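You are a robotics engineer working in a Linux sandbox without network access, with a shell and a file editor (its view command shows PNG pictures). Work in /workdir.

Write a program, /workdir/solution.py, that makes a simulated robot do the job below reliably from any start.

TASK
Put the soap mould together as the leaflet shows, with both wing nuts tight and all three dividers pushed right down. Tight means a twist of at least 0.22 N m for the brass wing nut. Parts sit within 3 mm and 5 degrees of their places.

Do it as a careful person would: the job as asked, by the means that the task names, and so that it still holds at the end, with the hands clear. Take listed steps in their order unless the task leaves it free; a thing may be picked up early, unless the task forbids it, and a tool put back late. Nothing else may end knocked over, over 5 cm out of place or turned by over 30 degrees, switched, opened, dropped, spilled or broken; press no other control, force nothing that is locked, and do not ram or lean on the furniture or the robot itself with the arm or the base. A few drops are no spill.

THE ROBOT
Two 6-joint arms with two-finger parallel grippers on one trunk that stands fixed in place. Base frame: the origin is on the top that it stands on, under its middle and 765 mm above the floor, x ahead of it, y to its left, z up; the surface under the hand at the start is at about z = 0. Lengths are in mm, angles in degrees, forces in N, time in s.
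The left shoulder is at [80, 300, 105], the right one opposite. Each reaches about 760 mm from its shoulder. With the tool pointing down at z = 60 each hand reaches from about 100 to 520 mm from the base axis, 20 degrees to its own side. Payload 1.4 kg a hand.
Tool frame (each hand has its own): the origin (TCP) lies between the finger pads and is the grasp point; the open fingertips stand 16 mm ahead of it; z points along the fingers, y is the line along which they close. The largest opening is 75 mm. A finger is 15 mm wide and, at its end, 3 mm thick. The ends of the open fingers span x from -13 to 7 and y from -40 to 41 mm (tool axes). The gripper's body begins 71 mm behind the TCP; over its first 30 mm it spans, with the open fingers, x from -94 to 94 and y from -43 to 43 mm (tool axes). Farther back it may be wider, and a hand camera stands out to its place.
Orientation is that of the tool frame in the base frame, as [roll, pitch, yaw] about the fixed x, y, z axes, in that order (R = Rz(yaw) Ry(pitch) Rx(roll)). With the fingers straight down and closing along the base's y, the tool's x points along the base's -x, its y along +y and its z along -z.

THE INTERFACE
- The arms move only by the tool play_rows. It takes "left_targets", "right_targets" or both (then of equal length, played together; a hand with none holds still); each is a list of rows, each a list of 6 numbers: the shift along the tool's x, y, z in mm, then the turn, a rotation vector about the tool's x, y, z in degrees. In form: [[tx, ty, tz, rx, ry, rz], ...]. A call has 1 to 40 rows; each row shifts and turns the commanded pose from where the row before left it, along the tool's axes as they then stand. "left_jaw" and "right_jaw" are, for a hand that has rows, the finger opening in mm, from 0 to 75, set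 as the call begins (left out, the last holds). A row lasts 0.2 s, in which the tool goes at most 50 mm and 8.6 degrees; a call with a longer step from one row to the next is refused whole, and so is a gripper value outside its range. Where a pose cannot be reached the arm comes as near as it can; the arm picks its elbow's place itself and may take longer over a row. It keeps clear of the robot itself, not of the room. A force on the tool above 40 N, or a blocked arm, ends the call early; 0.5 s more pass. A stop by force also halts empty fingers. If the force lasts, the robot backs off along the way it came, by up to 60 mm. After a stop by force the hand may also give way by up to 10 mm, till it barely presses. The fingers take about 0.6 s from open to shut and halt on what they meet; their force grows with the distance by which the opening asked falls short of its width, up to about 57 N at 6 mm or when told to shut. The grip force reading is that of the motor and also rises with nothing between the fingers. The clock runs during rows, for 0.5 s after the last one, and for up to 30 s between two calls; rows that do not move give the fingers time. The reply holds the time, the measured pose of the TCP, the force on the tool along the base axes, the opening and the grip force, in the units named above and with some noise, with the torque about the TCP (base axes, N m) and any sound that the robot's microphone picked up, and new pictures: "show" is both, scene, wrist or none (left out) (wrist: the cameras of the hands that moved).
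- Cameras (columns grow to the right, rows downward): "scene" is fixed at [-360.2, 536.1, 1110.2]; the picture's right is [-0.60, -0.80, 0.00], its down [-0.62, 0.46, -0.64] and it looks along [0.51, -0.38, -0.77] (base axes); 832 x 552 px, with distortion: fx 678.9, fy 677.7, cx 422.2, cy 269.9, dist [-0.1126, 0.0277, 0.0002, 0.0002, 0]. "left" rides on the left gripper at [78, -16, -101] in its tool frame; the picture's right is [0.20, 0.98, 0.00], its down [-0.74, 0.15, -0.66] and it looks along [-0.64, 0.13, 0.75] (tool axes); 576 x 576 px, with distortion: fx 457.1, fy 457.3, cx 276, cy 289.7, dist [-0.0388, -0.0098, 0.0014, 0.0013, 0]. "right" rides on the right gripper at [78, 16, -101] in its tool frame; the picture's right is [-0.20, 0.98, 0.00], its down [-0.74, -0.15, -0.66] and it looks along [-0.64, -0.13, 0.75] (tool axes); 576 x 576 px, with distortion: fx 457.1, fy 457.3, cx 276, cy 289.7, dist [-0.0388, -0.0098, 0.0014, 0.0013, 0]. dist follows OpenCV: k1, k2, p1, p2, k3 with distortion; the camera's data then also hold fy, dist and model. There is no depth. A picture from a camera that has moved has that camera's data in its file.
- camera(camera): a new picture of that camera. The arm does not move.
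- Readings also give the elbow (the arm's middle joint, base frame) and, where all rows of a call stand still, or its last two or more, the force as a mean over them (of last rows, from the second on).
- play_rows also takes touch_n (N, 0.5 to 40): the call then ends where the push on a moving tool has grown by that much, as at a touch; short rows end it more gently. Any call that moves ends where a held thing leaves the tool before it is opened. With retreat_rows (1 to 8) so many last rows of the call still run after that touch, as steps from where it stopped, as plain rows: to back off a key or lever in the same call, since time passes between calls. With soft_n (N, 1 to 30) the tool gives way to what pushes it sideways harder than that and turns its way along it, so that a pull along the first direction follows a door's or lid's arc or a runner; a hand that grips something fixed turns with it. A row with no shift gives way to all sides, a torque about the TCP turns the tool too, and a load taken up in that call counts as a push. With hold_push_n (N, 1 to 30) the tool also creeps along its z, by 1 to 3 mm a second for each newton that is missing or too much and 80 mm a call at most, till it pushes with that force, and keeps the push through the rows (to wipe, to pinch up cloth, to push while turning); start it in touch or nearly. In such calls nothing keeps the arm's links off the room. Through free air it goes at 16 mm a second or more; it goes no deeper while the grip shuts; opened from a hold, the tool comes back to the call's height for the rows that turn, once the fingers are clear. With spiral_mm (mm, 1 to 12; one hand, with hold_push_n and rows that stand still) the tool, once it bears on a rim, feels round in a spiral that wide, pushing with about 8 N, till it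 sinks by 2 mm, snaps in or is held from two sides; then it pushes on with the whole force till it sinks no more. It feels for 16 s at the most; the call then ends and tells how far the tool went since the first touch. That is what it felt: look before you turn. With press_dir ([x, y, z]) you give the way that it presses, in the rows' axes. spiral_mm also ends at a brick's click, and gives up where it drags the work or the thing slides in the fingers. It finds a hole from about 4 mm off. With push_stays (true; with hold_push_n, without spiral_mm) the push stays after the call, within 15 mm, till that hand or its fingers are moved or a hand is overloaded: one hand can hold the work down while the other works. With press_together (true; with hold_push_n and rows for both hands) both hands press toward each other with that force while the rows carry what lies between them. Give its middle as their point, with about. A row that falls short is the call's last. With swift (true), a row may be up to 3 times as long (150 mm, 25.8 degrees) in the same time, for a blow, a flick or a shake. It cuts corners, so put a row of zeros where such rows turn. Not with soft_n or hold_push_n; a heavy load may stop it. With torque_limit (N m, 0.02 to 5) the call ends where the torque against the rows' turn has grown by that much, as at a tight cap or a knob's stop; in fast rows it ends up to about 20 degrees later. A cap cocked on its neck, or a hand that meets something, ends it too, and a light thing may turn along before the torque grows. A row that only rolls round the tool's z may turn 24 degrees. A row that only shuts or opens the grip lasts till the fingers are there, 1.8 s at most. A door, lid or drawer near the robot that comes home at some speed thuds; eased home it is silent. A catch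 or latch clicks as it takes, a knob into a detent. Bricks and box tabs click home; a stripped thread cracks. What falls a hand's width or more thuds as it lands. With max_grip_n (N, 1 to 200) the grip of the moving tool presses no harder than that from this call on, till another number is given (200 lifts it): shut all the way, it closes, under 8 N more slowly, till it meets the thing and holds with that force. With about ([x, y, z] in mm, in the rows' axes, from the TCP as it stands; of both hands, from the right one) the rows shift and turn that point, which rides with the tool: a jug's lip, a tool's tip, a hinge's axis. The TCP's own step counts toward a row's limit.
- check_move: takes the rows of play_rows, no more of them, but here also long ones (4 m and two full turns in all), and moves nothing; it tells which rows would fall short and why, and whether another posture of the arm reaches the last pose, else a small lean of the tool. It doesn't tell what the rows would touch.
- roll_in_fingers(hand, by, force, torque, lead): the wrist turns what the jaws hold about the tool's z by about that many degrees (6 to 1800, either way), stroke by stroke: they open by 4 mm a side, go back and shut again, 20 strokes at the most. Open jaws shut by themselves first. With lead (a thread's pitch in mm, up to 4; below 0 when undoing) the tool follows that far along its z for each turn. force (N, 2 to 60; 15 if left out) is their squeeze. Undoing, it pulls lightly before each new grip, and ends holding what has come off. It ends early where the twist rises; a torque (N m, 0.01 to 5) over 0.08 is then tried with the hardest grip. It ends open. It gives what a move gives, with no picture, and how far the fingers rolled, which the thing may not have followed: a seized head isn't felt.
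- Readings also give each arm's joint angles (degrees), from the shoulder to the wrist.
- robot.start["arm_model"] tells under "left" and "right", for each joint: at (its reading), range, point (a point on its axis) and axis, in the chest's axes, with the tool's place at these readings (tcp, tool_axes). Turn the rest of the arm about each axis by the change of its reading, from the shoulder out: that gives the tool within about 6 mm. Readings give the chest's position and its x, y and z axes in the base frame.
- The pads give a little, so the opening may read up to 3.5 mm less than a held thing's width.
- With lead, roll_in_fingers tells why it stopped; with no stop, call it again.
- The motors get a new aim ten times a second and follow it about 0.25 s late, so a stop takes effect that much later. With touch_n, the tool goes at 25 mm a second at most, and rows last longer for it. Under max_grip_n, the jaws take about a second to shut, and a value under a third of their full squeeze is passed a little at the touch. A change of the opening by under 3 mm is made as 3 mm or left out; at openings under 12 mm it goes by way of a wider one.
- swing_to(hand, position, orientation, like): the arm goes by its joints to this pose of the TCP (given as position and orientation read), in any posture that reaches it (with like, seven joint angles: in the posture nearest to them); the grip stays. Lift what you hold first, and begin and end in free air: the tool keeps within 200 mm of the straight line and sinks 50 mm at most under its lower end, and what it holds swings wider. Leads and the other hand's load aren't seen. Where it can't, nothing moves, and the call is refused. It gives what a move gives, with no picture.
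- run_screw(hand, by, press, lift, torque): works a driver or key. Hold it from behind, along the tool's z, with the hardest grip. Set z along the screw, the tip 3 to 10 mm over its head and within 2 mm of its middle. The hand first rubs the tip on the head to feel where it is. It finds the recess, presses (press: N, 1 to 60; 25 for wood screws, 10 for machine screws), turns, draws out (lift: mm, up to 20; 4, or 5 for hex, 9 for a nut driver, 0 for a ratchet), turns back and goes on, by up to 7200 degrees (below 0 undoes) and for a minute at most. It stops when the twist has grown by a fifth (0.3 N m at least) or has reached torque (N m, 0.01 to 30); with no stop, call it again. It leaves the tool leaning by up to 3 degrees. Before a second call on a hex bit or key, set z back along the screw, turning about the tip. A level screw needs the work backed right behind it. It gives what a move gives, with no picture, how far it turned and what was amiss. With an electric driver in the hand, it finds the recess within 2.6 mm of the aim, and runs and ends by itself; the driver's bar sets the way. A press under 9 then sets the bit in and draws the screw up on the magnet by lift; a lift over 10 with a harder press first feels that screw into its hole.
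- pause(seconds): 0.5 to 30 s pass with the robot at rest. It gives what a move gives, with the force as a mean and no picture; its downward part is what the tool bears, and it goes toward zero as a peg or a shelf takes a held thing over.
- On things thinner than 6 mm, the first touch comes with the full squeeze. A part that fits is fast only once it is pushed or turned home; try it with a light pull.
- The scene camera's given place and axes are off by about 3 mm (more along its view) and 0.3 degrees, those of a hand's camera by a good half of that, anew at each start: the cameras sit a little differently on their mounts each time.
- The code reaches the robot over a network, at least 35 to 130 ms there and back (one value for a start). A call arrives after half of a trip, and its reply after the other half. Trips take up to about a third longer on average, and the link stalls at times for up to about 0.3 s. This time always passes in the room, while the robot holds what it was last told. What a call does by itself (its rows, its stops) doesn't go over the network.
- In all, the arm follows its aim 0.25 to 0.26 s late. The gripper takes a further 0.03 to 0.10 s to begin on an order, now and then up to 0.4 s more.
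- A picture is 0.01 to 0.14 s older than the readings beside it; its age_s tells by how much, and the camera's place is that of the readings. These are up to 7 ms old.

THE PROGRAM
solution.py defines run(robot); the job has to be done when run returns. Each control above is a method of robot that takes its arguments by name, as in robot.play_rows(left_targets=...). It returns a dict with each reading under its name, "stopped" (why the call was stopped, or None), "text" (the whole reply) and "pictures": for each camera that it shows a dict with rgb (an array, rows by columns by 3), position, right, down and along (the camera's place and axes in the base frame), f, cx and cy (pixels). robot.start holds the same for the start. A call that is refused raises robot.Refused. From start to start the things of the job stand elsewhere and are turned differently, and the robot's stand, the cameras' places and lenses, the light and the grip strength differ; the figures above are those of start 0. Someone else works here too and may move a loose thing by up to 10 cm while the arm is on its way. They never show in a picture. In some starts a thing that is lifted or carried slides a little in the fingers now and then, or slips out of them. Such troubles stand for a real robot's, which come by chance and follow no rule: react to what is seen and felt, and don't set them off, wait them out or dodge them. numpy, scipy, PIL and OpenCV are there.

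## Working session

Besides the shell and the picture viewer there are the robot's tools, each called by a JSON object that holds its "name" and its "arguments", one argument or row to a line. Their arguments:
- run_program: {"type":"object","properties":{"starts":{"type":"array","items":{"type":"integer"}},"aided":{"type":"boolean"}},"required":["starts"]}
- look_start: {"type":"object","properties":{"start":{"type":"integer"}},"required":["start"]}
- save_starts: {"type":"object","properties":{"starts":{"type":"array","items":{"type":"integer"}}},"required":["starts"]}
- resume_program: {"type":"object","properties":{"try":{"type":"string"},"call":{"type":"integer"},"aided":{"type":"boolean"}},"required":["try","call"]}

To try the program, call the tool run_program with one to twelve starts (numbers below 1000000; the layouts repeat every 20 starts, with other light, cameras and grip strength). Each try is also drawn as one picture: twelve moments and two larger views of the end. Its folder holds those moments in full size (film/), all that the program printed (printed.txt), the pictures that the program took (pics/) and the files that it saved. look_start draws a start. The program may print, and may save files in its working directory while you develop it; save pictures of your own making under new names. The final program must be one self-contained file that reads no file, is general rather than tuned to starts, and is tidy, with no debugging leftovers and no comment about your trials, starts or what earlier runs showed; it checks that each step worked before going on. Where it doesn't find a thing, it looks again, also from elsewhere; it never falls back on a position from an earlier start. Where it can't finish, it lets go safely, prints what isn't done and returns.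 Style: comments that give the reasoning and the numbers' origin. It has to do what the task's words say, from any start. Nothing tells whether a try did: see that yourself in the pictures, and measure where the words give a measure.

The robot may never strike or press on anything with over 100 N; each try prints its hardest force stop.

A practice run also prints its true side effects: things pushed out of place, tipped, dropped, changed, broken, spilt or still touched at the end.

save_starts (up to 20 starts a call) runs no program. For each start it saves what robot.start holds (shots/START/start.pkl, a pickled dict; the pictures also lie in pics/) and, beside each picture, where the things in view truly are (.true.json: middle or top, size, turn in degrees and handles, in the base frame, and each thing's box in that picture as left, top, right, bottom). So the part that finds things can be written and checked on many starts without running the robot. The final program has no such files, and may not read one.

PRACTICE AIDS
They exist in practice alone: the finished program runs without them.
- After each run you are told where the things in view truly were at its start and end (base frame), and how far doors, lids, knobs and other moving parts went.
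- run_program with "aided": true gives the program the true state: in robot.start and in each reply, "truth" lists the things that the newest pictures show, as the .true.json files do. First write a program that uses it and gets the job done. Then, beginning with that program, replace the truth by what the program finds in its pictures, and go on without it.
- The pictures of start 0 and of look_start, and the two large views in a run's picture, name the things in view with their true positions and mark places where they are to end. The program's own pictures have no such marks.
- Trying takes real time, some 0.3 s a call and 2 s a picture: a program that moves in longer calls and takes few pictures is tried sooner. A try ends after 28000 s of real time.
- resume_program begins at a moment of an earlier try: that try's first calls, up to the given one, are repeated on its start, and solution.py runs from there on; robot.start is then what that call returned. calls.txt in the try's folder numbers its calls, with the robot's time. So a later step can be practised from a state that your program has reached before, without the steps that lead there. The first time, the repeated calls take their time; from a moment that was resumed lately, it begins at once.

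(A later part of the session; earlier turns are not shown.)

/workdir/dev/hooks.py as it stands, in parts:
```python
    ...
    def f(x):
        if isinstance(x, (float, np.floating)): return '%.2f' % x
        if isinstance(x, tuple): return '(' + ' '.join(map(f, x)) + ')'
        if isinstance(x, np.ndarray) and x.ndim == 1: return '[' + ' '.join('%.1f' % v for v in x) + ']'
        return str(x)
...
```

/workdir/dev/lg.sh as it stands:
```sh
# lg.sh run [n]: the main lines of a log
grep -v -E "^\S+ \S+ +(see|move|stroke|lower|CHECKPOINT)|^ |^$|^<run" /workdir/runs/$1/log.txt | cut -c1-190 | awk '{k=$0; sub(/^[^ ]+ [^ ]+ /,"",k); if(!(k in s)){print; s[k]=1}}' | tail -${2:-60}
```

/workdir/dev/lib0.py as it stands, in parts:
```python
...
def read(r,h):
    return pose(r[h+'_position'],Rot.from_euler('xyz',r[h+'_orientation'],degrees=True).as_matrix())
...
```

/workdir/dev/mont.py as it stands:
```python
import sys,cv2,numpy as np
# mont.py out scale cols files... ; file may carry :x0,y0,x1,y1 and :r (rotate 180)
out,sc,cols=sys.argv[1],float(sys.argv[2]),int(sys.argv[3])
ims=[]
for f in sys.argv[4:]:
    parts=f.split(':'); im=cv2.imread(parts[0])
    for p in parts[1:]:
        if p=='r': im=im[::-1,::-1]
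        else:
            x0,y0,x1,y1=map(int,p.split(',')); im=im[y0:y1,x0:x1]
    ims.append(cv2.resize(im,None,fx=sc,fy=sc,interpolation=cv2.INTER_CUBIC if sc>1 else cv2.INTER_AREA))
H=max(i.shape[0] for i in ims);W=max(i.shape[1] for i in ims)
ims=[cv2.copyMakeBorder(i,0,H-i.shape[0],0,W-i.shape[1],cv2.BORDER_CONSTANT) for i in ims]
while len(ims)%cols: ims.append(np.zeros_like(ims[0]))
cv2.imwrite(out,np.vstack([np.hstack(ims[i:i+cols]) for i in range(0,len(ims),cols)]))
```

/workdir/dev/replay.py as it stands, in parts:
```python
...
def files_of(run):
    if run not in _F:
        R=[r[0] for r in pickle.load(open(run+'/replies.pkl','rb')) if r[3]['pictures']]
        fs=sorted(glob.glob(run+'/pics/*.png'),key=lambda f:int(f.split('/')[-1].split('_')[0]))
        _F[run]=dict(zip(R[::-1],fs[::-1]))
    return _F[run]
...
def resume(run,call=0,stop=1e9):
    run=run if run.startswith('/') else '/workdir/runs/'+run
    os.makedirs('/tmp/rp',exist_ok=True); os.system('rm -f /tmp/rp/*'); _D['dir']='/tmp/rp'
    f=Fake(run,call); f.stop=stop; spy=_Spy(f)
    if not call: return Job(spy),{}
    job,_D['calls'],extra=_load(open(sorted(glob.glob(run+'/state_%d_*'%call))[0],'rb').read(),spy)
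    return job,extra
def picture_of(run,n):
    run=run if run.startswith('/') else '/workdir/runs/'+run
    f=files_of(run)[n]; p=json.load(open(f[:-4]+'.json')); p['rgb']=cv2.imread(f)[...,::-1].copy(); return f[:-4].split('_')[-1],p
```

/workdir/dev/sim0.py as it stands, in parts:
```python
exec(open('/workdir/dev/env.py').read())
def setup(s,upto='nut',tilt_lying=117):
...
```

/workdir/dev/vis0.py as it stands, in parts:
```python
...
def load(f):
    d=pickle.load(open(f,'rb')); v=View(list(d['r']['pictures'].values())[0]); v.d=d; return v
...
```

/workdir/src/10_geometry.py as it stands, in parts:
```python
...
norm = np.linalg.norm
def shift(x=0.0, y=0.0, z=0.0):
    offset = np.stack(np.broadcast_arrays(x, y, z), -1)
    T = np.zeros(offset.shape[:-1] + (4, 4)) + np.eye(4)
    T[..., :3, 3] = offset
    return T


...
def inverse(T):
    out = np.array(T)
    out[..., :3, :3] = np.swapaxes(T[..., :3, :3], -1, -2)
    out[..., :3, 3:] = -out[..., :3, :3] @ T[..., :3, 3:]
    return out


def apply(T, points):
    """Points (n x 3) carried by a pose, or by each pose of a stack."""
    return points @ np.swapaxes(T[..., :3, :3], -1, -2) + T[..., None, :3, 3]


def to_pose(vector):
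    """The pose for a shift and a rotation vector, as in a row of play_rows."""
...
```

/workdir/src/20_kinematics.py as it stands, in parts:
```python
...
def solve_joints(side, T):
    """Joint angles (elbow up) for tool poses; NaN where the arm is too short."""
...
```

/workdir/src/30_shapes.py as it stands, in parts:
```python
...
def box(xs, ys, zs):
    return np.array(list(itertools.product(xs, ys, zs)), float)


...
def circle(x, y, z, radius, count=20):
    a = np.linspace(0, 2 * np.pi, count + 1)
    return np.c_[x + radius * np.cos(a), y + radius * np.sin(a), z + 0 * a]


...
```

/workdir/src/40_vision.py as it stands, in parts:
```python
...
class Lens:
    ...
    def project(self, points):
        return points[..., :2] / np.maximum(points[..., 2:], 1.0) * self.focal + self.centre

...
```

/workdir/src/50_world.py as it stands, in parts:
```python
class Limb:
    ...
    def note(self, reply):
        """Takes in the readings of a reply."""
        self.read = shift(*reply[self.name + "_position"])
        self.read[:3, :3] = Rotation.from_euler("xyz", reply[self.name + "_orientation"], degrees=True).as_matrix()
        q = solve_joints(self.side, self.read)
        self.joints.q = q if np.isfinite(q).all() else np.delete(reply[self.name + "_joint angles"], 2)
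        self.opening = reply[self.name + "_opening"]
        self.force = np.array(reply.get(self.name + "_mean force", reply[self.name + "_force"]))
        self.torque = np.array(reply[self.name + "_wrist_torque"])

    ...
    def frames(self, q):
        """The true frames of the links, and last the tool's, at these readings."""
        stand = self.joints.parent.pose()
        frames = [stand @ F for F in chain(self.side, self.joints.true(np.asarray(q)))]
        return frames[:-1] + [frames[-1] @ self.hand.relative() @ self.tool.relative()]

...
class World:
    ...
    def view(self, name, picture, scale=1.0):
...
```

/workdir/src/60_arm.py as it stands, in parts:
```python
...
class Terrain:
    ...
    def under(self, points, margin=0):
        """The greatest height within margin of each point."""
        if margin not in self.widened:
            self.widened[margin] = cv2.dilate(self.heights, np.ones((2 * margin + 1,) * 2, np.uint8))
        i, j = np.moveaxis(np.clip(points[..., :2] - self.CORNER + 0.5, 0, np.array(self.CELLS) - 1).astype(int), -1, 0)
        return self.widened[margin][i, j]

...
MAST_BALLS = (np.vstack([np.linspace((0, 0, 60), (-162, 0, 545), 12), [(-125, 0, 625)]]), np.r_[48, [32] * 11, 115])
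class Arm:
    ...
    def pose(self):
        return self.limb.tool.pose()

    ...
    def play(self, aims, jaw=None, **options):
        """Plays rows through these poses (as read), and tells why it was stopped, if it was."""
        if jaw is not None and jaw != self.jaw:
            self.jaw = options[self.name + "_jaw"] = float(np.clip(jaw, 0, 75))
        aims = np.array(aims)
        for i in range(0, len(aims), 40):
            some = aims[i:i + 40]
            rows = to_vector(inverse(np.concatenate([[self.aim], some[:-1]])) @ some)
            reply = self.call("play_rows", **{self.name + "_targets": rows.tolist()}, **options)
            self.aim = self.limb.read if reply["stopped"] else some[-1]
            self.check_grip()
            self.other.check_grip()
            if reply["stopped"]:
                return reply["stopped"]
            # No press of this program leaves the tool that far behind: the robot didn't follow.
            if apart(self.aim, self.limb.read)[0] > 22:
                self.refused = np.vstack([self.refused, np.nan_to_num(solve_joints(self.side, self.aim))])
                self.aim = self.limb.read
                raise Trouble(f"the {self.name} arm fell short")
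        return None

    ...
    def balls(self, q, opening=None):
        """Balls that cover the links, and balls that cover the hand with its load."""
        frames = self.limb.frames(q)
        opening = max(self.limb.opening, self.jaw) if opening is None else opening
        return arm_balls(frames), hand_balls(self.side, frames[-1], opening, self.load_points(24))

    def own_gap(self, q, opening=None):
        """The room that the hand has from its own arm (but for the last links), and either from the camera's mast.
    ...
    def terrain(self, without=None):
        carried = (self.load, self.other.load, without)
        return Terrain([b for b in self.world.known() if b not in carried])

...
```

```bash
cd /workdir && cat > dev/calls.py <<'E'
# calls.py run from to [truthname]
import sys,pickle,numpy as np
R=pickle.load(open(f'/workdir/runs/{sys.argv[1]}/replies.pkl','rb'))
for n,nm,k,r in R:
    if int(sys.argv[2])<=n<=int(sys.argv[3]):
        tr=[(t['centre'],t['yaw'],t['tilt']) for t in r.get('truth') or [] if any(t['name'].endswith(a) for a in sys.argv[4:])]
        if nm=='play_rows':
            h=list(k)[0].split('_')[0]
            print(n,h[0],len(list(k.values())[0]),{a:b for a,b in k.items() if 'targets' not in a},r['time_s'],r[h+'_position'],np.delete(r[h+'_joint angles'],2).round(0),r[h+'_opening'],r[h+'_force'],r[h+'_wrist_torque'][2],(r['stopped'] or '')[:70],tr)
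        elif nm=='check_move': print(n,nm,r['text'][:150])
        else: print(n,nm,k,tr)
E
python3 dev/calls.py 018_start8 491 499 nut base| cut -c1-260; python3 dev/calls.py 018_start4 378 398 nut| cut -c1-230;  awk '$1>=300 && $1<=398' runs/018_start4/log.txt | grep -v -E "CHECK" | cut -c1-150 | tail -32
```

```text
491 l 17 {'swift': True, 'left_jaw': 66.0} 681.3 [285.3, 163.7, 101.3] [ 23.   4. 106.  71.  90.  60.] 65.7 [4.3, -2.0, 1.8] -0.03  [([294.0, 46.0, 46.0], -86.0, 0), ([286.0, 168.0, 88.0], -46.0, 0), ([303.0, -75.0, 87.0], 152.0, 0)]
492 camera {'camera': 'left'} [([294.0, 46.0, 46.0], -86.0, 0), ([286.0, 168.0, 88.0], -46.0, 0), ([303.0, -75.0, 87.0], 152.0, 0)]
493 l 1 {'left_jaw': 0.0} 683.3 [283.2, 165.5, 101.3] [ 23.   4. 106.  72.  90.  59.] 44.5 [0.9, -0.5, -0.5] -0.04  [([294.0, 46.0, 46.0], -86.0, 0), ([286.0, 168.0, 88.0], -46.0, 0), ([303.0, -75.0, 87.0], 151.0, 0)]
494 l 25 {'torque_limit': 0.33} 688.8 [290.1, 163.4, 100.5] [  40.   -2.  113.   71.   91. -102.] 44.5 [0.6, 0.4, 1.2] 0.07  [([295.0, 47.0, 46.0], -86.0, 0), ([287.0, 168.0, 88.0], 135.0, 0), ([303.0, -75.0, 87.0], 151.0, 0)]
495 l 17 {'swift': True, 'left_jaw': 66.0} 693.0 [284.1, 160.2, 101.0] [ 23.   4. 107.  71.  89.  61.] 66.6 [3.8, -1.9, 1.7] -0.07  [([295.0, 47.0, 46.0], -86.0, 0), ([287.0, 168.0, 88.0], 135.0, 0), ([303.0, -75.0, 87.0], 151.0, 0)]
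496 l 1 {'left_jaw': 0.0} 694.5 [281.5, 162.8, 101.2] [ 23.   4. 107.  72.  90.  61.] 44.7 [3.0, -1.0, 2.1] 0.0  [([295.0, 46.0, 46.0], -86.0, 0), ([288.0, 168.0, 88.0], 135.0, 0), ([303.0, -75.0, 87.0], 151.0, 0)]
497 l 25 {'torque_limit': 0.33} 697.5 [286.4, 170.3, 101.1] [ 34.  10. 100.  73.  91. -17.] 44.7 [1.5, 1.5, 0.4] 0.05  [([296.0, 46.0, 46.0], -87.0, 0), ([289.0, 168.0, 88.0], 47.0, 0), ([303.0, -75.0, 87.0], 151.0, 0)]
498 l 11 {'swift': True, 'left_jaw': 66.0} 700.5 [284.3, 161.5, 101.7] [ 23.   3. 107.  71.  90.  65.] 65.7 [-1.9, 0.1, -0.5] -0.04  [([296.0, 46.0, 46.0], -87.0, 0), ([289.0, 168.0, 88.0], 47.0, 0), ([303.0, -75.0, 87.0], 151.0, 0)]
499 l 1 {'left_jaw': 0.0} 701.7 [280.2, 159.5, 102.9] [ 23.   3. 107.  72.  88.  65.] 3.9 [0.0, -1.7, 2.2] 0.07  [([297.0, 49.0, 46.0], -88.0, 0), ([292.0, 170.0, 88.0], 47.0, 0), ([302.0, -73.0, 87.0], 150.0, 0)]
378 r 1 {} 320.6 [289.8, -86.7, 123.6] [ 64.   3. 110.  63. 145.  86.] 44.3 [0.2, -2.3, 0.1] 0.05  [([203.0, -150.0, 17.0], -65.0, 90), ([297.0, -94.0, 109.0], 79.0, 0)]
379 r 4 {} 322.0 [290.5, -86.3, 116.3] [ 64.   3. 112.  61. 146.  87.] 44.3 [1.1, 3.6, 1.4] -0.01  [([203.0, -150.0, 17.0], -65.0, 90), ([298.0, -93.0, 102.0], 78.0, 1)]
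380 r 3 {} 323.3 [290.8, -86.3, 109.2] [ 64.   3. 113.  59. 146.  87.] 44.0 [-0.4, -0.1, 1.6] -0.02  [([203.0, -150.0, 17.0], -65.0, 90), ([297.0, -93.0, 95.0], 79.0, 0)]
381 camera {'camera': 'left'} [([203.0, -150.0, 17.0], -65.0, 90), ([297.0, -93.0, 95.0], 79.0, 0)]
382 camera {'camera': 'right'} [([203.0, -150.0, 17.0], -65.0, 90), ([297.0, -93.0, 95.0], 79.0, 0)]
383 r 1 {} 325.3 [290.7, -86.5, 109.1] [ 64.   3. 113.  59. 146.  87.] 44.0 [0.1, 2.7, 2.9] -0.01  [([203.0, -150.0, 17.0], -65.0, 90), ([297.0, -93.0, 95.0], 79.0, 0)]
384 r 1 {'right_jaw': 54.0} 326.3 [290.6, -86.7, 108.9] [ 64.   3. 113.  59. 146.  87.] 54.2 [0.0, 1.0, 0.9] 0.05  [([203.0, -150.0, 17.0], -65.0, 90), ([297.0, -93.0, 95.0], 79.0, 0)]
385 r 6 {} 328.3 [290.9, -86.8, 147.7] [ 64.   2. 106.  68. 146.  86.] 54.2 [-0.5, -1.9, -2.2] -0.01  [([203.0, -150.0, 17.0], -65.0, 90), ([297.0, -93.0, 95.0], 79.0, 0)]
386 camera {'camera': 'right'} [([203.0, -150.0, 17.0], -65.0, 90), ([297.0, -93.0, 95.0], 79.0, 0)]
387 camera {'camera': 'left'} [([203.0, -150.0, 17.0], -65.0, 90), ([297.0, -93.0, 95.0], 79.0, 0)]
388 check_move every row is in reach
389 check_move every row is in reach
390 check_move every row is in reach
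391 r 26 {'right_jaw': 66.0} 335.9 [296.8, -96.5, 143.5] [ 49.  10.  89.  80.  90. -75.] 66.0 [1.1, 1.3, 0.7] 0.05  [([203.0, -150.0, 17.0], -65.0, 90), ([297.0, -93.0, 95.0], 79.0, 0)]
392 camera {'camera': 'right'} [([203.0, -150.0, 17.0], -65.0, 90), ([297.0, -93.0, 95.0], 79.0, 0)]
393 r 6 {} 338.5 [295.1, -94.8, 110.2] [ 49.  10.  97.  73.  90. -74.] 66.0 [0.9, 0.6, 2.2] 0.06  [([203.0, -150.0, 17.0], -65.0, 90), ([297.0, -93.0, 95.0], 79.0, 0)]
394 r 14 {'swift': True} 341.0 [296.7, -92.2, 108.6] [ 44.  18.  88.  74.  90. -22.] 66.0 [-1.9, -1.5, -0.5] 0.04  [([203.0, -150.0, 17.0], -65.0, 90), ([297.0, -93.0, 95.0], 79.0, 0)]
395 r 1 {'right_jaw': 0.0} 342.2 [296.4, -92.8, 108.1] [ 44.  18.  88.  74.  90. -22.] 16.7 [-0.7, -1.1, -0.6] 0.04  [([203.0, -150.0, 17.0], -65.0, 90), ([297.0, -93.0, 95.0], 79.0, 0)]
396 l 1 {} 343.1 [361.0, 36.8, 137.8] [ 25.  24.  81.  76.  34. -99.] 75.0 [-0.5, 0.3, 0.9] 0.02  [([203.0, -150.0, 17.0], -65.0, 90), ([297.0, -93.0, 95.0], 79.0, 0)]
397 r 1 {'right_jaw': 26.7} 344.1 [296.3, -92.8, 108.1] [ 44.  18.  88.  74.  90. -22.] 26.7 [0.0, 0.2, 0.7] 0.02  [([203.0, -150.0, 17.0], -65.0, 90), ([297.0, -93.0, 95.0], 79.0, 0)]
398 r 16 {} 347.9 [298.0, -93.4, 127.5] [  48.    5.   99.   76.   90. -110.] 26.7 [2.7, 4.6, 2.0] -0.04  [([203.0, -150.0, 17.0], -65.0, 90), ([306.0, -91.0, 95.0], 108.0, 0)]
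321 303s   no way to a viewpoint left [45.4 -32.6 139.3 14.9 64.9 -17.9]
373 303s   no way to a viewpoint left [31.2 -17.4 127.9 26.0 44.2 -43.5]
377 319s     see left 1.0/0.28 ba:23/0.49 ri:74/0.65 si:21/0.78 si:22/0.60 en:71/0.67 sh:20/0.88 sh:32/0.89 *nu:8/0.63
377 319s hover [-1.1 1.3 18.8 1.2 0.2 0.2] in hand [11.7 0.1 21.5 -91.6 -96.1 50.5]
378 321s    move 15.70 [-0.8 1.2 14.6 0.8 0.5 0.3] [0.2 -2.3 0.1] [0.0 0.0 0.0 0.0 0.0 0.0]
379 322s    move 9.20 [-0.1 0.2 7.4 -0.1 -0.0 -0.0] [1.1 3.6 1.4] [0.6 -0.9 0.0 -0.6 -0.4 -0.2]
380 323s    move 0.70 [-0.1 -0.2 0.3 -0.1 0.1 0.0] [-0.4 -0.1 1.6] [0.7 -1.0 0.0 -0.6 -0.4 -0.2]
381 323s     see left 0.2/0.02 ba:20/0.55 ri:74/0.64 si:21/0.80 si:22/0.62 en:71/0.65 sh:18/0.87 sh:32/0.88 *nu:5/0.74
382 323s     see right 0.1/0.04 ri:81/0.47 si:17/0.76 si:17/0.64 en:42/0.72 sh:22/0.83 *nu:44/0.76
382 323s down? [-0.6 0.0 0.2 0.7 0.2 -0.2]
386 328s     see right 0.7/0.19 ri:72/0.47 si:15/0.61 en:19/0.79 sh:14/0.84 *nu:63/0.66
387 328s     see left 0.1/0.02 ba:20/0.55 ri:74/0.64 si:21/0.76 si:22/0.62 en:71/0.66 sh:19/0.85 sh:32/0.89 *nu:24/0.36
387 328s seated [-0.3 -0.2 -0.0 0.6 1.7 0.1] 0
387 328s arc 11.02 0.00 115.00
392 336s     see right 1.2/0.38 ba:54/0.62 ri:15/0.89 si:40/0.78 si:36/0.78 en:50/0.70 en:15/0.56 nu:54/0.54 *nu:62/0.41
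395 342s TROUBLE the fingers miss the nut's wings
398 348s MOVED soap mould end [298.0, -84.0, 48.0] -94.00 -> [306.0, -81.0, 48.0] -90.00 0
398 348s MOVED soap mould side [357.0, 25.0, 46.0] -94.00 -> [357.0, 31.0, 46.0] -90.00 0
398 348s MOVED soap mould end [315.0, 141.0, 48.0] 86.00 -> [306.0, 144.0, 48.0] 90.00 0
```

```bash
cd /workdir && python3 - <<'E'
import pickle
R=pickle.load(open('runs/018_start8/replies.pkl','rb'))
print([r['text'][-330:] for n,nm,k,r in R if n==497])
E
python3 dev/mont.py v/a.png 0.8 4 runs/018_start4/o0382_right.jpg runs/018_start4/o0386_right.jpg runs/018_start4/o0387_left.jpg runs/018_start4/o0392_right.jpg
```

```text
["orque: [-0.06, -0.04, 0.02]\nright_opening: 75.0\nright_grip_force: 0.1\nright_joint angles: [33.3, 31.0, 0.0, 71.6, 71.5, 33.8, -83.2]\nright_elbow: [190.1, -214.0, 331.1]\nleft joints allow a turn about the tool's z of: [100.0, -140.0]\nchest position: [0.1, 0.1, 105.1]\nchest axes: [[1.0, 0.0, 0.0], [0.0, 1.0, 0.0], [0.0, 0.0, 1.0]]"]
```

View /workdir/v/a.png

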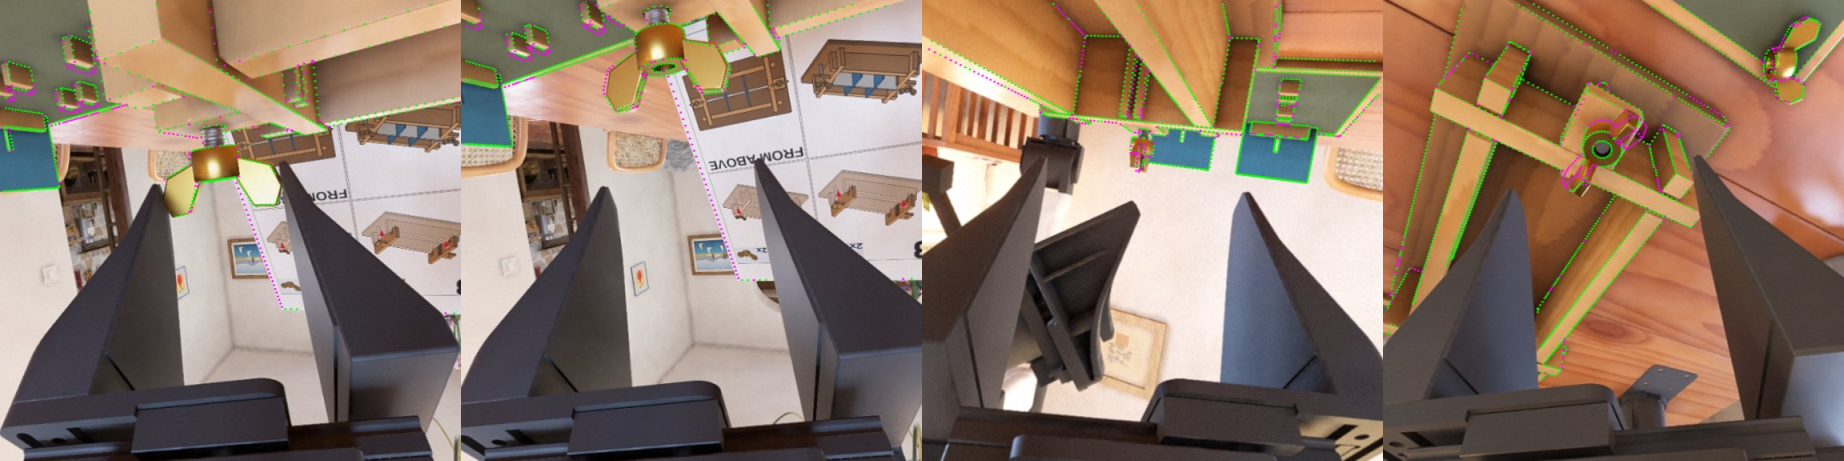

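```bash
cd /workdir && cat > /tmp/a.py <<'E'
exec(open('/workdir/dev/env.py').read())
for s,c in ((4,394),(8,497)):
    R=pickle.load(open(f'runs/018_start{s}/replies.pkl','rb'))
    i=[r[0] for r in R].index(c); n,nm,k,r=R[i]; h=list(k)[0].split('_')[0]; p=R[i-1][3]
    if s==4: print(r['text'][:1200]); print(list(r))
    T=shift(*p[h+'_position']); T[:3,:3]=Rotation.from_euler('xyz',p[h+'_orientation'],degrees=True).as_matrix()
    for row in k[h+'_targets']:
        T=T@to_pose(np.array(row)); print(np.array(row).round(1),solve_joints(1 if h=='left' else -1,T).round(0))
E
python3 /tmp/a.py; sed -n '392,397p' runs/018_start4/calls.txt | cut -c1-200
```

```text
time_s: 341.0
left_position: [361.0, 36.8, 137.8]
left_orientation: [168.1, 54.7, 50.3]
left_force: [0.0, -0.8, 0.8]
left_wrist_torque: [0.01, -0.05, 0.01]
left_opening: 75.0
left_grip_force: 0.1
left_joint angles: [24.8, 23.8, 0.0, 81.0, 75.8, 34.5, -99.0]
left_elbow: [174.8, 246.9, 345.9]
right_position: [296.7, -92.2, 108.6]
right_orientation: [-179.8, 0.8, -113.9]
right_force: [-1.9, -1.5, -0.5]
right_wrist_torque: [0.0, -0.03, 0.04]
right_opening: 66.0
right_grip_force: 0.0
right_joint angles: [44.2, 17.6, 0.0, 87.8, 73.8, 89.9, -21.9]
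right_elbow: [131.0, -230.0, 357.1]
right hand out of reach, approached as far as the arm can: row 9 (row 9: the arm would meet the other arm; short by 1.0 mm and 15.0 degrees)
right joints allow a turn about the tool's z of: [0.0, -100.0]
chest position: [0.1, 0.0, 105.1]
chest axes: [[1.0, 0.0, 0.0], [0.0, 1.0, 0.0], [0.0, 0.0, 1.0]]
['stopped', 'text', 'time_s', 'left_position', 'left_orientation', 'left_force', 'left_wrist_torque', 'left_opening', 'left_grip_force', 'left_joint angles', 'left_elbow', 'right_position', 'right_orientation', 'right_force', 'right_wrist_torque', 'right_opening', 'right_grip_force', 'right_joint angles', 'right_elbow', 'right hand out of reach, approached as far as the arm can', "right joints allow a turn about the tool's z of", 'chest position', 'chest axes', 'truth', 'pictures']
[-0. -0.  0.  0.  0.  0.] [ 49.  10.  97.  73.  90. -74.]
[-0. -0.  0.  0.  0.  0.] [ 49.  10.  97.  73.  90. -74.]
[-0. -0.  0.  0.  0.  0.] [ 49.  10.  97.  73.  90. -74.]
[-0. -0.  0.  0.  0.  0.] [ 49.  10.  97.  73.  90. -74.]
[-0.3 -0.7  0.4  0.1 -0.1 15.2] [ 48.  13.  94.  73.  90. -60.]
[-0.4 -0.   0.1  0.   0.  15. ] [ 47.  15.  91.  73.  90. -46.]
[-0.4 -0.   0.2  0.   0.  15. ] [ 46.  17.  89.  74.  90. -33.]
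[-0.4 -0.1  0.2  0.   0.1 15. ] [ 44.  18.  87.  74.  90. -19.]
[-0.4 -0.1  0.2  0.   0.1 15. ] [42. 18. 87. 75. 90. -6.]
[-0.4 -0.1  0.2  0.   0.  15. ] [40. 19. 86. 75. 90.  7.]
[-0.4 -0.1  0.1  0.   0.  15. ] [39. 18. 87. 74. 90. 20.]
[-0.4 -0.1  0.1  0.   0.  15. ] [37. 17. 89. 74. 90. 34.]
[-0.5 -0.1  0.1  0.   0.  15. ] [35. 16. 91. 74. 90. 47.]
[-0.5 -0.1  0.1  0.   0.  15. ] [34. 14. 93. 73. 90. 61.]
[-0.4  0.   2.1 -0.   0.   7.9] [ 24.   5. 106.  71.  90.  53.]
[-0.4  0.  -0.  -0.   0.   7.9] [ 24.   6. 105.  71.  90.  46.]
[-0.4  0.  -0.  -0.   0.   7.9] [ 25.   7. 104.  71.  90.  39.]
[-0.4  0.  -0.  -0.   0.   7.9] [ 26.   7. 103.  72.  90.  32.]
[-0.4  0.   0.  -0.   0.   7.9] [ 27.   8. 102.  72.  90.  25.]
[-0.4  0.   0.  -0.   0.   7.9] [ 28.   9. 101.  72.  90.  18.]
[-0.4  0.   0.  -0.   0.   7.9] [ 29.   9. 101.  72.  90.  11.]
[-0.4  0.   0.  -0.   0.   7.9] [ 30.   9. 101.  72.  90.   5.]
[-0.4  0.   0.  -0.   0.   7.9] [ 31.  10. 100.  72.  89.  -2.]
[-0.4  0.   0.  -0.   0.   7.9] [ 32.  10. 101.  72.  89.  -9.]
[-0.4  0.   0.  -0.   0.   7.9] [ 34.   9. 101.  72.  89. -16.]
[-0.4  0.   0.   0.   0.   7.9] [ 35.   9. 101.  72.  89. -23.]
[-0.4  0.   0.   0.   0.   7.9] [ 36.   9. 102.  72.  89. -29.]
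[-0.4  0.   0.   0.   0.   7.9] [ 37.   8. 102.  72.  89. -36.]
[-0.4  0.   0.1  0.   0.   7.9] [ 38.   7. 103.  72.  89. -43.]
[-0.4  0.   0.1  0.   0.   7.9] [ 38.   6. 104.  71.  89. -50.]
[-0.4  0.   0.1  0.   0.   7.9] [ 39.   5. 105.  71.  89. -58.]
[-0.4  0.   0.1  0.   0.   7.9] [ 40.   4. 106.  71.  89. -65.]
[-0.4  0.   0.1  0.   0.   7.9] [ 40.   3. 108.  71.  89. -72.]
[-0.4  0.   0.1  0.   0.   7.9] [ 41.   2. 109.  71.  89. -80.]
[-0.4  0.   0.1  0.   0.   7.9] [ 41.   0. 110.  71.  89. -87.]
[-0.4  0.   0.  -0.   0.   7.9] [ 41.  -1. 112.  71.  89. -95.]
[-0.4  0.   0.  -0.   0.   7.9] [  41.   -2.  113.   71.   89. -103.]
[0. 0. 0. 0. 0. 0.] [  41.   -2.  113.   71.   89. -103.]
[0. 0. 0. 0. 0. 0.] [  41.   -2.  113.   71.   89. -103.]
392 336.1 s camera
393 338.5 s play_rows
394 341.0 s play_rows
395 342.2 s play_rows
396 343.1 s play_rows
397 344.1 s play_rows
```

```bash
cd /workdir && python3 dev/calls.py 018_start5 299 308 | cut -c1-200; for s in 5 6 7; do echo == $s; bash dev/lg.sh 018_start$s 200 | grep -v -E "KEY stops|STOPPED" | awk '/carry nut/{f=1} f' | cut -c1-140; done; python3 dev/calls.py 018_start7 250 264 | grep -v check| cut -c1-200;  python3 dev/calls.py 018_start2 608 614 | cut -c1-200
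```

```text
299 camera {'camera': 'scene'} []
300 check_move every row is in reach
301 check_move every row is in reach
302 r 11 {} 292.1 [201.4, -273.6, 66.0] [ 26.  -3. 127.  73.  97. -27.] 74.9 [3.7, 1.5, 0.2] -0.07  []
303 camera {'camera': 'right'} []
304 check_move every row is in reach
305 check_move every row is in reach
306 check_move every row is in reach
307 r 17 {} 296.7 [192.8, -285.2, 85.3] [ 17. -23. 132.  69.  98.  -1.] 74.9 [1.6, -1.9, 4.4] 0.03 stopped in row 11 (right hand): the force on the tool passed its limit []
308 l 1 {} 297.5 [383.8, 324.6, 235.2] [-4.  2. 78. 74. 90.  0.] 74.9 [-0.3, 0.3, 0.5] -0.02  []
== 5
233 219s carry nut left 6.59 True [0.0 11.6 23.4 101.5 -101.5 41.0] [295.7 -122.8 82.9 0.0 0.1 -37.8]
237 224s TROUBLE the left arm finds no free way
239 226s carry nut left 6.85 True [0.0 12.1 22.6 98.9 -98.9 44.0] [295.7 -122.8 82.9 0.0 0.1 -37.8]
252 242s gripped [-1.7 -1.8 0.6 0.1 -0.3 -0.0] 44.40
254 243s held 1.87 True [-0.1 13.4 20.4 98.7 -98.8 43.4] [295.7 -122.8 82.9 0.0 0.1 -37.8]
269 254s hover [-1.4 -0.8 22.6 -1.0 -0.5 -0.3] in hand [-6.4 -0.2 24.4 -99.4 99.2 -43.5]
276 260s down? [-0.3 0.1 0.7 -0.1 -0.4 -0.5]
281 264s seated [-0.2 -0.1 0.9 -0.3 -0.6 -0.9] 0
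287 269s   no way to a viewpoint right [24.1 -16.7 138.5 62.4 88.6 -45.2]
288 269s   no way to a viewpoint right [19.2 -18.4 134.3 68.2 88.6 -35.1]
289 269s   no way to a viewpoint right [38.2 -11.5 134.0 71.4 100.2 -45.2]
299 288s   find? nut [203.4 -271.7 15.0] [203.9 -276.0 14.4] 118.19 (14.08 0.63 0.14)
303 292s   find? nut [200.1 -273.8 15.0] [200.5 -271.9 15.6] 92.90 (33.65 0.67 0.10)
307 297s TROUBLE the right arm was stopped: stopped in row 11 (right hand): the force on the tool passed its limit at 65 N (the readings are
309 298s arc 10.53 0.00 115.00
367 460s tight 0.34 (145.97 0.55)
367 460s carry nut left inf True [-0.0 6.0 12.0 39.0 -39.0 83.7] [327.9 117.8 83.3 0.0 0.1 83.7]
367 460s TROUBLE no way to bring the nut to its place
385 501s Traceback (most recent call last):
385 501s END real 784s
== 6
268 264s carry nut right 39.88 False [-2.0 10.7 1.1 -0.0 94.0 -153.5] [260.0 -390.0 12.8 117.0 0.0 0.0]
277 278s gripped [1.0 -0.5 0.2 0.1 -0.0 -0.2] 10.80
279 280s held 35.88 False [-3.0 10.5 1.1 0.2 -93.8 153.5] [260.0 -390.0 12.8 117.0 0.0 0.0]
296 296s   find? nut [255.0 -401.7 15.0] [257.0 -401.1 10.0] 78.15 (35.22 0.58 0.15)
299 300s found nut [258.0 -402.1 8.0] 88.48
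299 300s   set down [-1.8 -4.2 3.1 -28.3 -4.4 -11.5] 88.48
299 300s carry nut right 42.83 False [-0.0 13.8 12.9 46.7 -46.7 80.9] [200.0 -160.0 21.3 117.0 0.0 0.0]
309 318s gripped [0.7 -0.1 -0.3 0.1 0.0 0.1] 44.30
311 319s held inf True [-0.2 13.3 14.3 52.6 -50.1 79.7] [264.4 -38.6 83.4 0.0 0.2 96.9]
311 319s TROUBLE no way to bring the nut to its place
312 320s carry nut right inf True [-0.2 13.3 14.3 52.6 -50.1 79.7] [264.3 -38.6 83.4 0.0 0.2 96.8]
319 347s Traceback (most recent call last):
319 347s END real 595s
== 7
246 237s carry nut left 7.12 True [0.0 11.0 24.2 104.1 -104.1 37.9] [301.8 -54.2 83.1 0.1 0.0 -33.0]
249 245s TROUBLE the left arm finds no free way
251 247s carry nut left 7.28 True [0.0 12.1 22.6 98.9 -98.9 44.0] [301.8 -54.2 83.1 0.1 0.0 -33.0]
256 257s KEY the left forearm leant on something, up to 15 N 
264 264s gripped [-8.3 -3.6 -8.3 -1.6 0.4 1.3] 0.00
264 264s TROUBLE the grip on the nut is 0.0 mm wide
267 267s carry nut right 25.49 False [0.0 13.9 16.1 79.5 -79.5 62.1] [220.0 -170.0 12.5 27.8 10.1 39.1]
282 291s gripped [0.2 0.4 0.6 -0.3 -0.3 0.1] 44.30
284 293s held 17.89 False [-0.1 12.7 16.4 80.1 -80.2 61.8] [220.0 -170.0 12.5 27.8 10.1 39.1]
303 309s   find? nut [218.1 -167.6 15.0] [218.0 -168.1 19.4] 1.45 (35.09 0.74 0.20)
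308 316s found nut [218.1 -168.1 19.3] 0.92
308 316s   set down [-0.2 0.4 -5.2 0.0 -43.6 -174.1] 0.92
308 316s carry nut right 0.40 True [0.0 -0.2 22.8 -122.0 -122.0 -10.7] [302.0 -54.5 83.2 0.0 0.0 -112.9]
318 331s gripped [0.3 -0.1 0.8 -0.0 0.0 0.1] 44.30
320 333s held 0.08 True [0.0 0.6 22.3 -121.8 -122.6 -10.4] [302.0 -54.5 83.2 0.0 0.0 -112.9]
331 341s hover [1.9 -2.3 20.3 -0.7 0.0 0.2] in hand [-4.4 0.0 22.0 121.7 122.6 10.6]
338 347s down? [-0.2 -0.4 -0.1 -0.6 0.3 0.2]
343 352s seated [-0.3 -1.0 -0.1 -1.0 0.4 0.6] 0
343 352s arc 10.57 0.00 120.00
400 517s tight 0.34 (-115.44 0.00)
400 517s carry nut left inf True [-0.0 6.0 12.0 39.0 -39.0 83.7] [313.4 190.6 83.4 0.1 -0.1 87.2]
400 517s TROUBLE no way to bring the nut to its place
418 556s Traceback (most recent call last):
418 556s END real 881s
250 l 1 {} 246.6 [308.7, 181.0, 107.6] [ 12.  -0. 110.  72.  83.  97.] 39.1 [0.4, 0.4, -1.3] -0.01  []
251 r 1 {} 247.4 [377.6, -330.9, 230.0] [-6.  1. 80. 74. 90.  0.] 75.0 [-2.1, 0.1, -2.6] -0.06  []
256 l 27 {'left_jaw': 63.4} 256.9 [218.0, -226.9, 66.1] [ 80.  56.  38.  64. 126.  53.] 62.9 [-0.8, 10.0, -1.1] -0.03  []
257 camera {'camera': 'left'} []
258 l 4 {} 258.8 [217.5, -227.6, 38.0] [ 79.  47.  63.  43. 120.  54.] 62.9 [1.1, -8.0, 3.5] -0.01  []
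259 camera {'camera': 'left'} []
260 l 4 {} 260.5 [217.5, -227.6, 38.1] [ 79.  47.  63.  43. 120.  54.] 62.9 [1.2, -8.4, 2.6] -0.05  []
261 l 3 {} 261.3 [217.5, -227.6, 38.1] [ 79.  47.  63.  43. 120.  54.] 62.9 [0.9, -8.7, 3.2] -0.06  []
262 l 3 {} 262.1 [217.5, -227.6, 38.1] [ 79.  47.  63.  43. 120.  54.] 62.9 [0.9, -8.3, 3.6] -0.03  []
263 l 3 {} 262.9 [217.5, -227.6, 38.1] [ 79.  47.  63.  43. 120.  54.] 62.9 [1.2, -9.1, 4.1] -0.07  []
264 l 1 {'left_jaw': 0.0} 264.1 [217.1, -227.8, 38.2] [ 79.  47.  63.  43. 120.  54.] 0.0 [0.4, -6.4, 3.2] -0.03  []
608 r 2 {} 830.3 [290.9, 77.3, 138.0] [ 65.  32.  61.  75. 121.  66.] 3.1 [2.3, 6.4, 2.0] -0.03  []
609 r 4 {} 831.8 [290.0, 77.5, 126.2] [ 65.  31.  66.  71. 121.  66.] 3.1 [-0.7, -0.6, -0.7] 0.02  []
610 r 2 {} 832.8 [289.2, 77.7, 119.4] [ 65.  31.  68.  69. 121.  66.] 3.1 [3.3, 6.1, 1.2] 0.02  []
611 r 4 {} 834.2 [291.7, 76.7, 115.0] [ 65.  31.  69.  68. 121.  66.] 3.1 [-1.2, 3.9, 1.5] 0.03  []
612 r 3 {} 835.4 [291.1, 77.4, 107.7] [ 65.  30.  71.  66. 121.  66.] 3.1 [-0.2, 0.4, 3.9] -0.01  []
613 r 5 {} 837.0 [290.3, 77.3, 96.3] [ 65.  30.  74.  63. 121.  66.] 3.1 [-0.1, -0.8, 1.9] 0.02  []
614 r 4 {} 838.3 [290.3, 77.9, 84.5] [ 65.  30.  77.  60. 120.  66.] 3.1 [0.5, 1.1, 2.8] 0.03  []
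```

```bash
cd /workdir && cat >> dev/replay.py <<'E'
def state_at(run,call):
    "the last checkpoint before a call, with the arms' readings of that call"
    ns=[int(f.split('state_')[1].split('_')[0]) for f in glob.glob(f'/workdir/runs/{run}/state_*')]
    job,extra=resume(run,max(n for n in ns if n<=call))
    r=[r for n,nm,k,r in pickle.load(open(f'/workdir/runs/{run}/replies.pkl','rb')) if n<=call and 'left_position' in r][-1]
    for a in job.arms: a.limb.note(r); a.aim=a.limb.read; a.jaw=a.limb.opening
    return job
E
cat > /tmp/a.py <<'E'
exec(open('/workdir/dev/replay.py').read())
def which(A,B):
    (a,r),(b,o)=A,B; d=norm(a[:,None]-b,axis=-1)-r[:,None]-o; i,j=np.unravel_index(d.argmin(),d.shape); return '%.0f(%d,%d)'%(d.min(),i,j)
for run,c,h in (('018_start5',307,1),('018_start5',302,1),('018_start7',256,0),('018_start7',260,0),('018_start2',613,1)):
    job=state_at(run,c); a=job.arms[h]; q=a.limb.joints.q; L,H=a.balls(q); OL,OH=a.other.balls(a.other.limb.joints.q)
    print(run,c,q.round(0),a.other.limb.joints.q.round(0),'own',a.own_gap(q).round(0),which(H,(L[0][:-4],L[1][:-4])),'mast',which(H,MAST_BALLS),which(L,MAST_BALLS),'other',which(L,OL),which(L,OH),which(H,OL),which(H,OH),'terr',(L[0][6:,2]-L[1][6:]-a.terrain().under(L[0][6:],45)).min().round(0), a.other.limb.force)
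    if c==307:
        R=pickle.load(open(f'runs/{run}/replies.pkl','rb')); k=[k for n,nm,k,r in R if n==307][0]; j0=state_at(run,302); T=j0.right.limb.read
        for row in k['right_targets']:
            T=T@to_pose(np.array(row)); q=solve_joints(-1,T);L,H=a.balls(q); print('   ',q.round(0),a.limb.frames(q)[-1][:3,3].round(0),a.own_gap(q).round(0),which(H,(L[0][:-4],L[1][:-4])))
E
python3 /tmp/a.py; cat src/20_kinematics.py | head -40
```

```text
018_start5 307 [ 17. -23. 132.  69.  98.  -1.] [-4.  2. 78. 74. 90.  0.] own 3.0 -15(2,5) mast 221(10,0) 204(1,0) other 475(19,7) 464(19,2) 446(11,2) 453(11,2) terr 168.0 [-1.   0.1  0.6]
    [ 26.  -8. 127.  73.  97. -27.] [ 211. -265.   77.] 48.0 30(0,15)
    [ 26. -12. 127.  73.  97. -27.] [ 212. -265.   88.] 48.0 30(0,15)
    [ 26. -17. 126.  73.  97. -27.] [ 213. -264.  100.] 48.0 30(0,15)
    [ 25. -18. 128.  72.  97. -22.] [ 209. -266.   97.] 36.0 18(2,5)
    [ 24. -19. 129.  72.  97. -16.] [ 204. -268.   95.] 24.0 6(2,5)
    [ 22. -20. 130.  71.  97. -11.] [ 201. -269.   92.] 15.0 -3(2,5)
    [ 21. -21. 131.  70.  97.  -5.] [ 197. -270.   89.] 7.0 -11(2,5)
    [ 20. -22. 132.  70.  96.   0.] [ 194. -270.   86.] 4.0 -14(2,5)
    [ 18. -23. 133.  69.  96.   6.] [ 192. -270.   84.] 4.0 -14(2,5)
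    [ 17. -24. 134.  68.  96.  11.] [ 190. -269.   81.] 6.0 -12(2,4)
    [ 16. -25. 135.  68.  96.  16.] [ 189. -269.   78.] 10.0 -8(2,4)
    [ 14. -26. 136.  67.  96.  22.] [ 188. -268.   75.] 17.0 -1(2,4)
    [ 13. -26. 137.  66.  96.  27.] [ 188. -267.   73.] 26.0 8(2,4)
    [ 11. -27. 138.  66.  96.  33.] [ 188. -267.   70.] 34.0 16(2,2)
    [ 10. -28. 139.  65.  96.  38.] [ 189. -266.   68.] 42.0 24(2,2)
    [  9. -29. 140.  64.  96.  44.] [ 190. -266.   65.] 42.0 24(6,2)
    [  9. -29. 140.  64.  96.  44.] [ 190. -266.   65.] 42.0 24(6,2)
018_start5 302 [ 26.  -3. 127.  73.  97. -27.] [-4.  2. 78. 74. 90.  0.] own 48.0 30(0,15) mast 191(11,0) 202(1,0) other 434(18,8) 396(18,6) 409(11,2) 414(0,6) terr 160.0 [-2.1  0.  -1. ]
018_start7 256 [ 81.  56.  39.  64. 126.  53.] [-6.  1. 80. 74. 90.  0.] own 55.0 37(0,15) mast 139(2,0) 86(10,3) other 19(19,6) 95(19,2) 13(6,2) 81(7,2) terr 127.0 [-2.2  0.6 -2.7]
018_start7 260 [ 79.  47.  63.  43. 120.  54.] [-6.  1. 80. 74. 90.  0.] own 66.0 48(0,15) mast 135(2,0) 109(10,4) other 44(19,5) 112(19,2) 18(2,1) 100(7,2) terr 130.0 [-1.9  0.7 -1.8]
018_start2 613 [ 65.  30.  75.  63. 121.  66.] [  5. -25. 117.  70.  58. -67.] own 56.0 38(0,15) mast 120(2,0) 179(9,4) other 124(19,19) 39(19,7) 123(0,19) 39(0,7) terr 140.0 [ 1.4  1.5 -1.6]

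# ----------------------------------------------------------------------------
# Kinematics. Link lengths and ranges are those of robot.start["arm_model"],
# squared up so that joints 2 to 4 are parallel and axes 5 and 6 meet, which
# gives the joint angles in closed form. side is +1 (left) or -1 (right).
# ----------------------------------------------------------------------------

LOWER = np.array([-148.0, -88, 2, -88, 2, -118])
UPPER = np.array([173.0, 118, 175, 88, 178, 118])
SHOULDER = (20.0, 0.0, 105.0)
UPPER_ARM = 264.0
FOREARM = (-60.2, 0.0, 245.2)
WRIST = 74.5
HAND = shift(44.1, 0, 166)
DOWN = turn(Y, 180)             # fingers straight down, closing along y


def foot(side):
    return shift(60, 300 * side, 0)


def chain(side, q):
    """The frames behind each of the six joints, and last the tool's."""
    q = np.moveaxis(np.asarray(q, float), -1, 0)
    steps = [foot(side) @ turn(Z, -side * q[0]),
             shift(*SHOULDER) @ turn(Y, q[1]),
             shift(z=UPPER_ARM) @ turn(Y, q[2]),
             shift(*FOREARM) @ turn(Y, q[3]),
             shift(z=WRIST) @ turn(X, -side * (q[4] - 90)),
             turn(Z, -side * q[5]),
             HAND]
    return list(itertools.accumulate(steps, np.matmul))


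def joint_motions(side, frames):
    """6 x 6: how the hand moves, in the outer axes, for a degree of each joint."""
    axes = ((Z, -side), (Y, 1), (Y, 1), (Y, 1), (X, -side), (Z, -side))
    return np.array([sign * adjoint(F)[:, 3 + k] for F, (k, sign) in zip(frames, axes)]).T
```

```bash
cd /workdir && ls runs/018_start2/film; ls runs/018_start2/o06[01]*; cat > /tmp/a.py <<'E'
exec(open('/workdir/dev/replay.py').read())
ims=[]
def draw(job,name,p,z=1,box=None):
    w=job.world; v=w.view(name,p); im=cv2.resize(v.rgb[...,::-1].copy(),None,fx=z,fy=z,interpolation=cv2.INTER_CUBIC); C=inverse(v.camera.pose())
    for a in job.arms:
        if a.name==name: continue
        for cs,rs in a.balls(a.limb.joints.q):
            for c,r in zip(apply(C,cs),rs):
                if c[2]>r and r>12: cv2.circle(im,tuple(map(int,v.project(c)*z)),int(r/c[2]*v.focal[0]*z),(0,255,0),1,cv2.LINE_AA)
    return im if box is None else im[box[1]*z:box[3]*z,box[0]*z:box[2]*z]
run='018_start2'; F=files_of('/workdir/runs/'+run)
n=max(k for k in F if k<608); job=state_at(run,n); ims.append(draw(job,*picture_of(run,n)))
n=min(k for k in F if k>614); job=state_at(run,n); ims.append(draw(job,*picture_of(run,n)))
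run='018_start4'; F=files_of('/workdir/runs/'+run); n=[k for k in F if 'scene' in F[k]][-2]; job=state_at(run,n); im=draw(job,*picture_of(run,n),z=2); ims.append(cv2.resize(im,None,fx=.7,fy=.7))
H=780; ims=[cv2.copyMakeBorder(i,0,H-i.shape[0],0,0,0) for i in ims]; cv2.imwrite('v/a.png',np.hstack(ims))
E
python3 /tmp/a.py
```

```text
00_0s.png
01_28s.png
02_62s.png
03_104s.png
04_154s.png
05_219s.png
06_273s.png
07_388s.png
08_539s.png
09_673s.png
10_787s.png
11_890s.png
runs/018_start2/o0602_right.jpg
runs/018_start2/o0606_left.jpg
runs/018_start2/o0616_left.jpg
runs/018_start2/o0617_right.jpg
```

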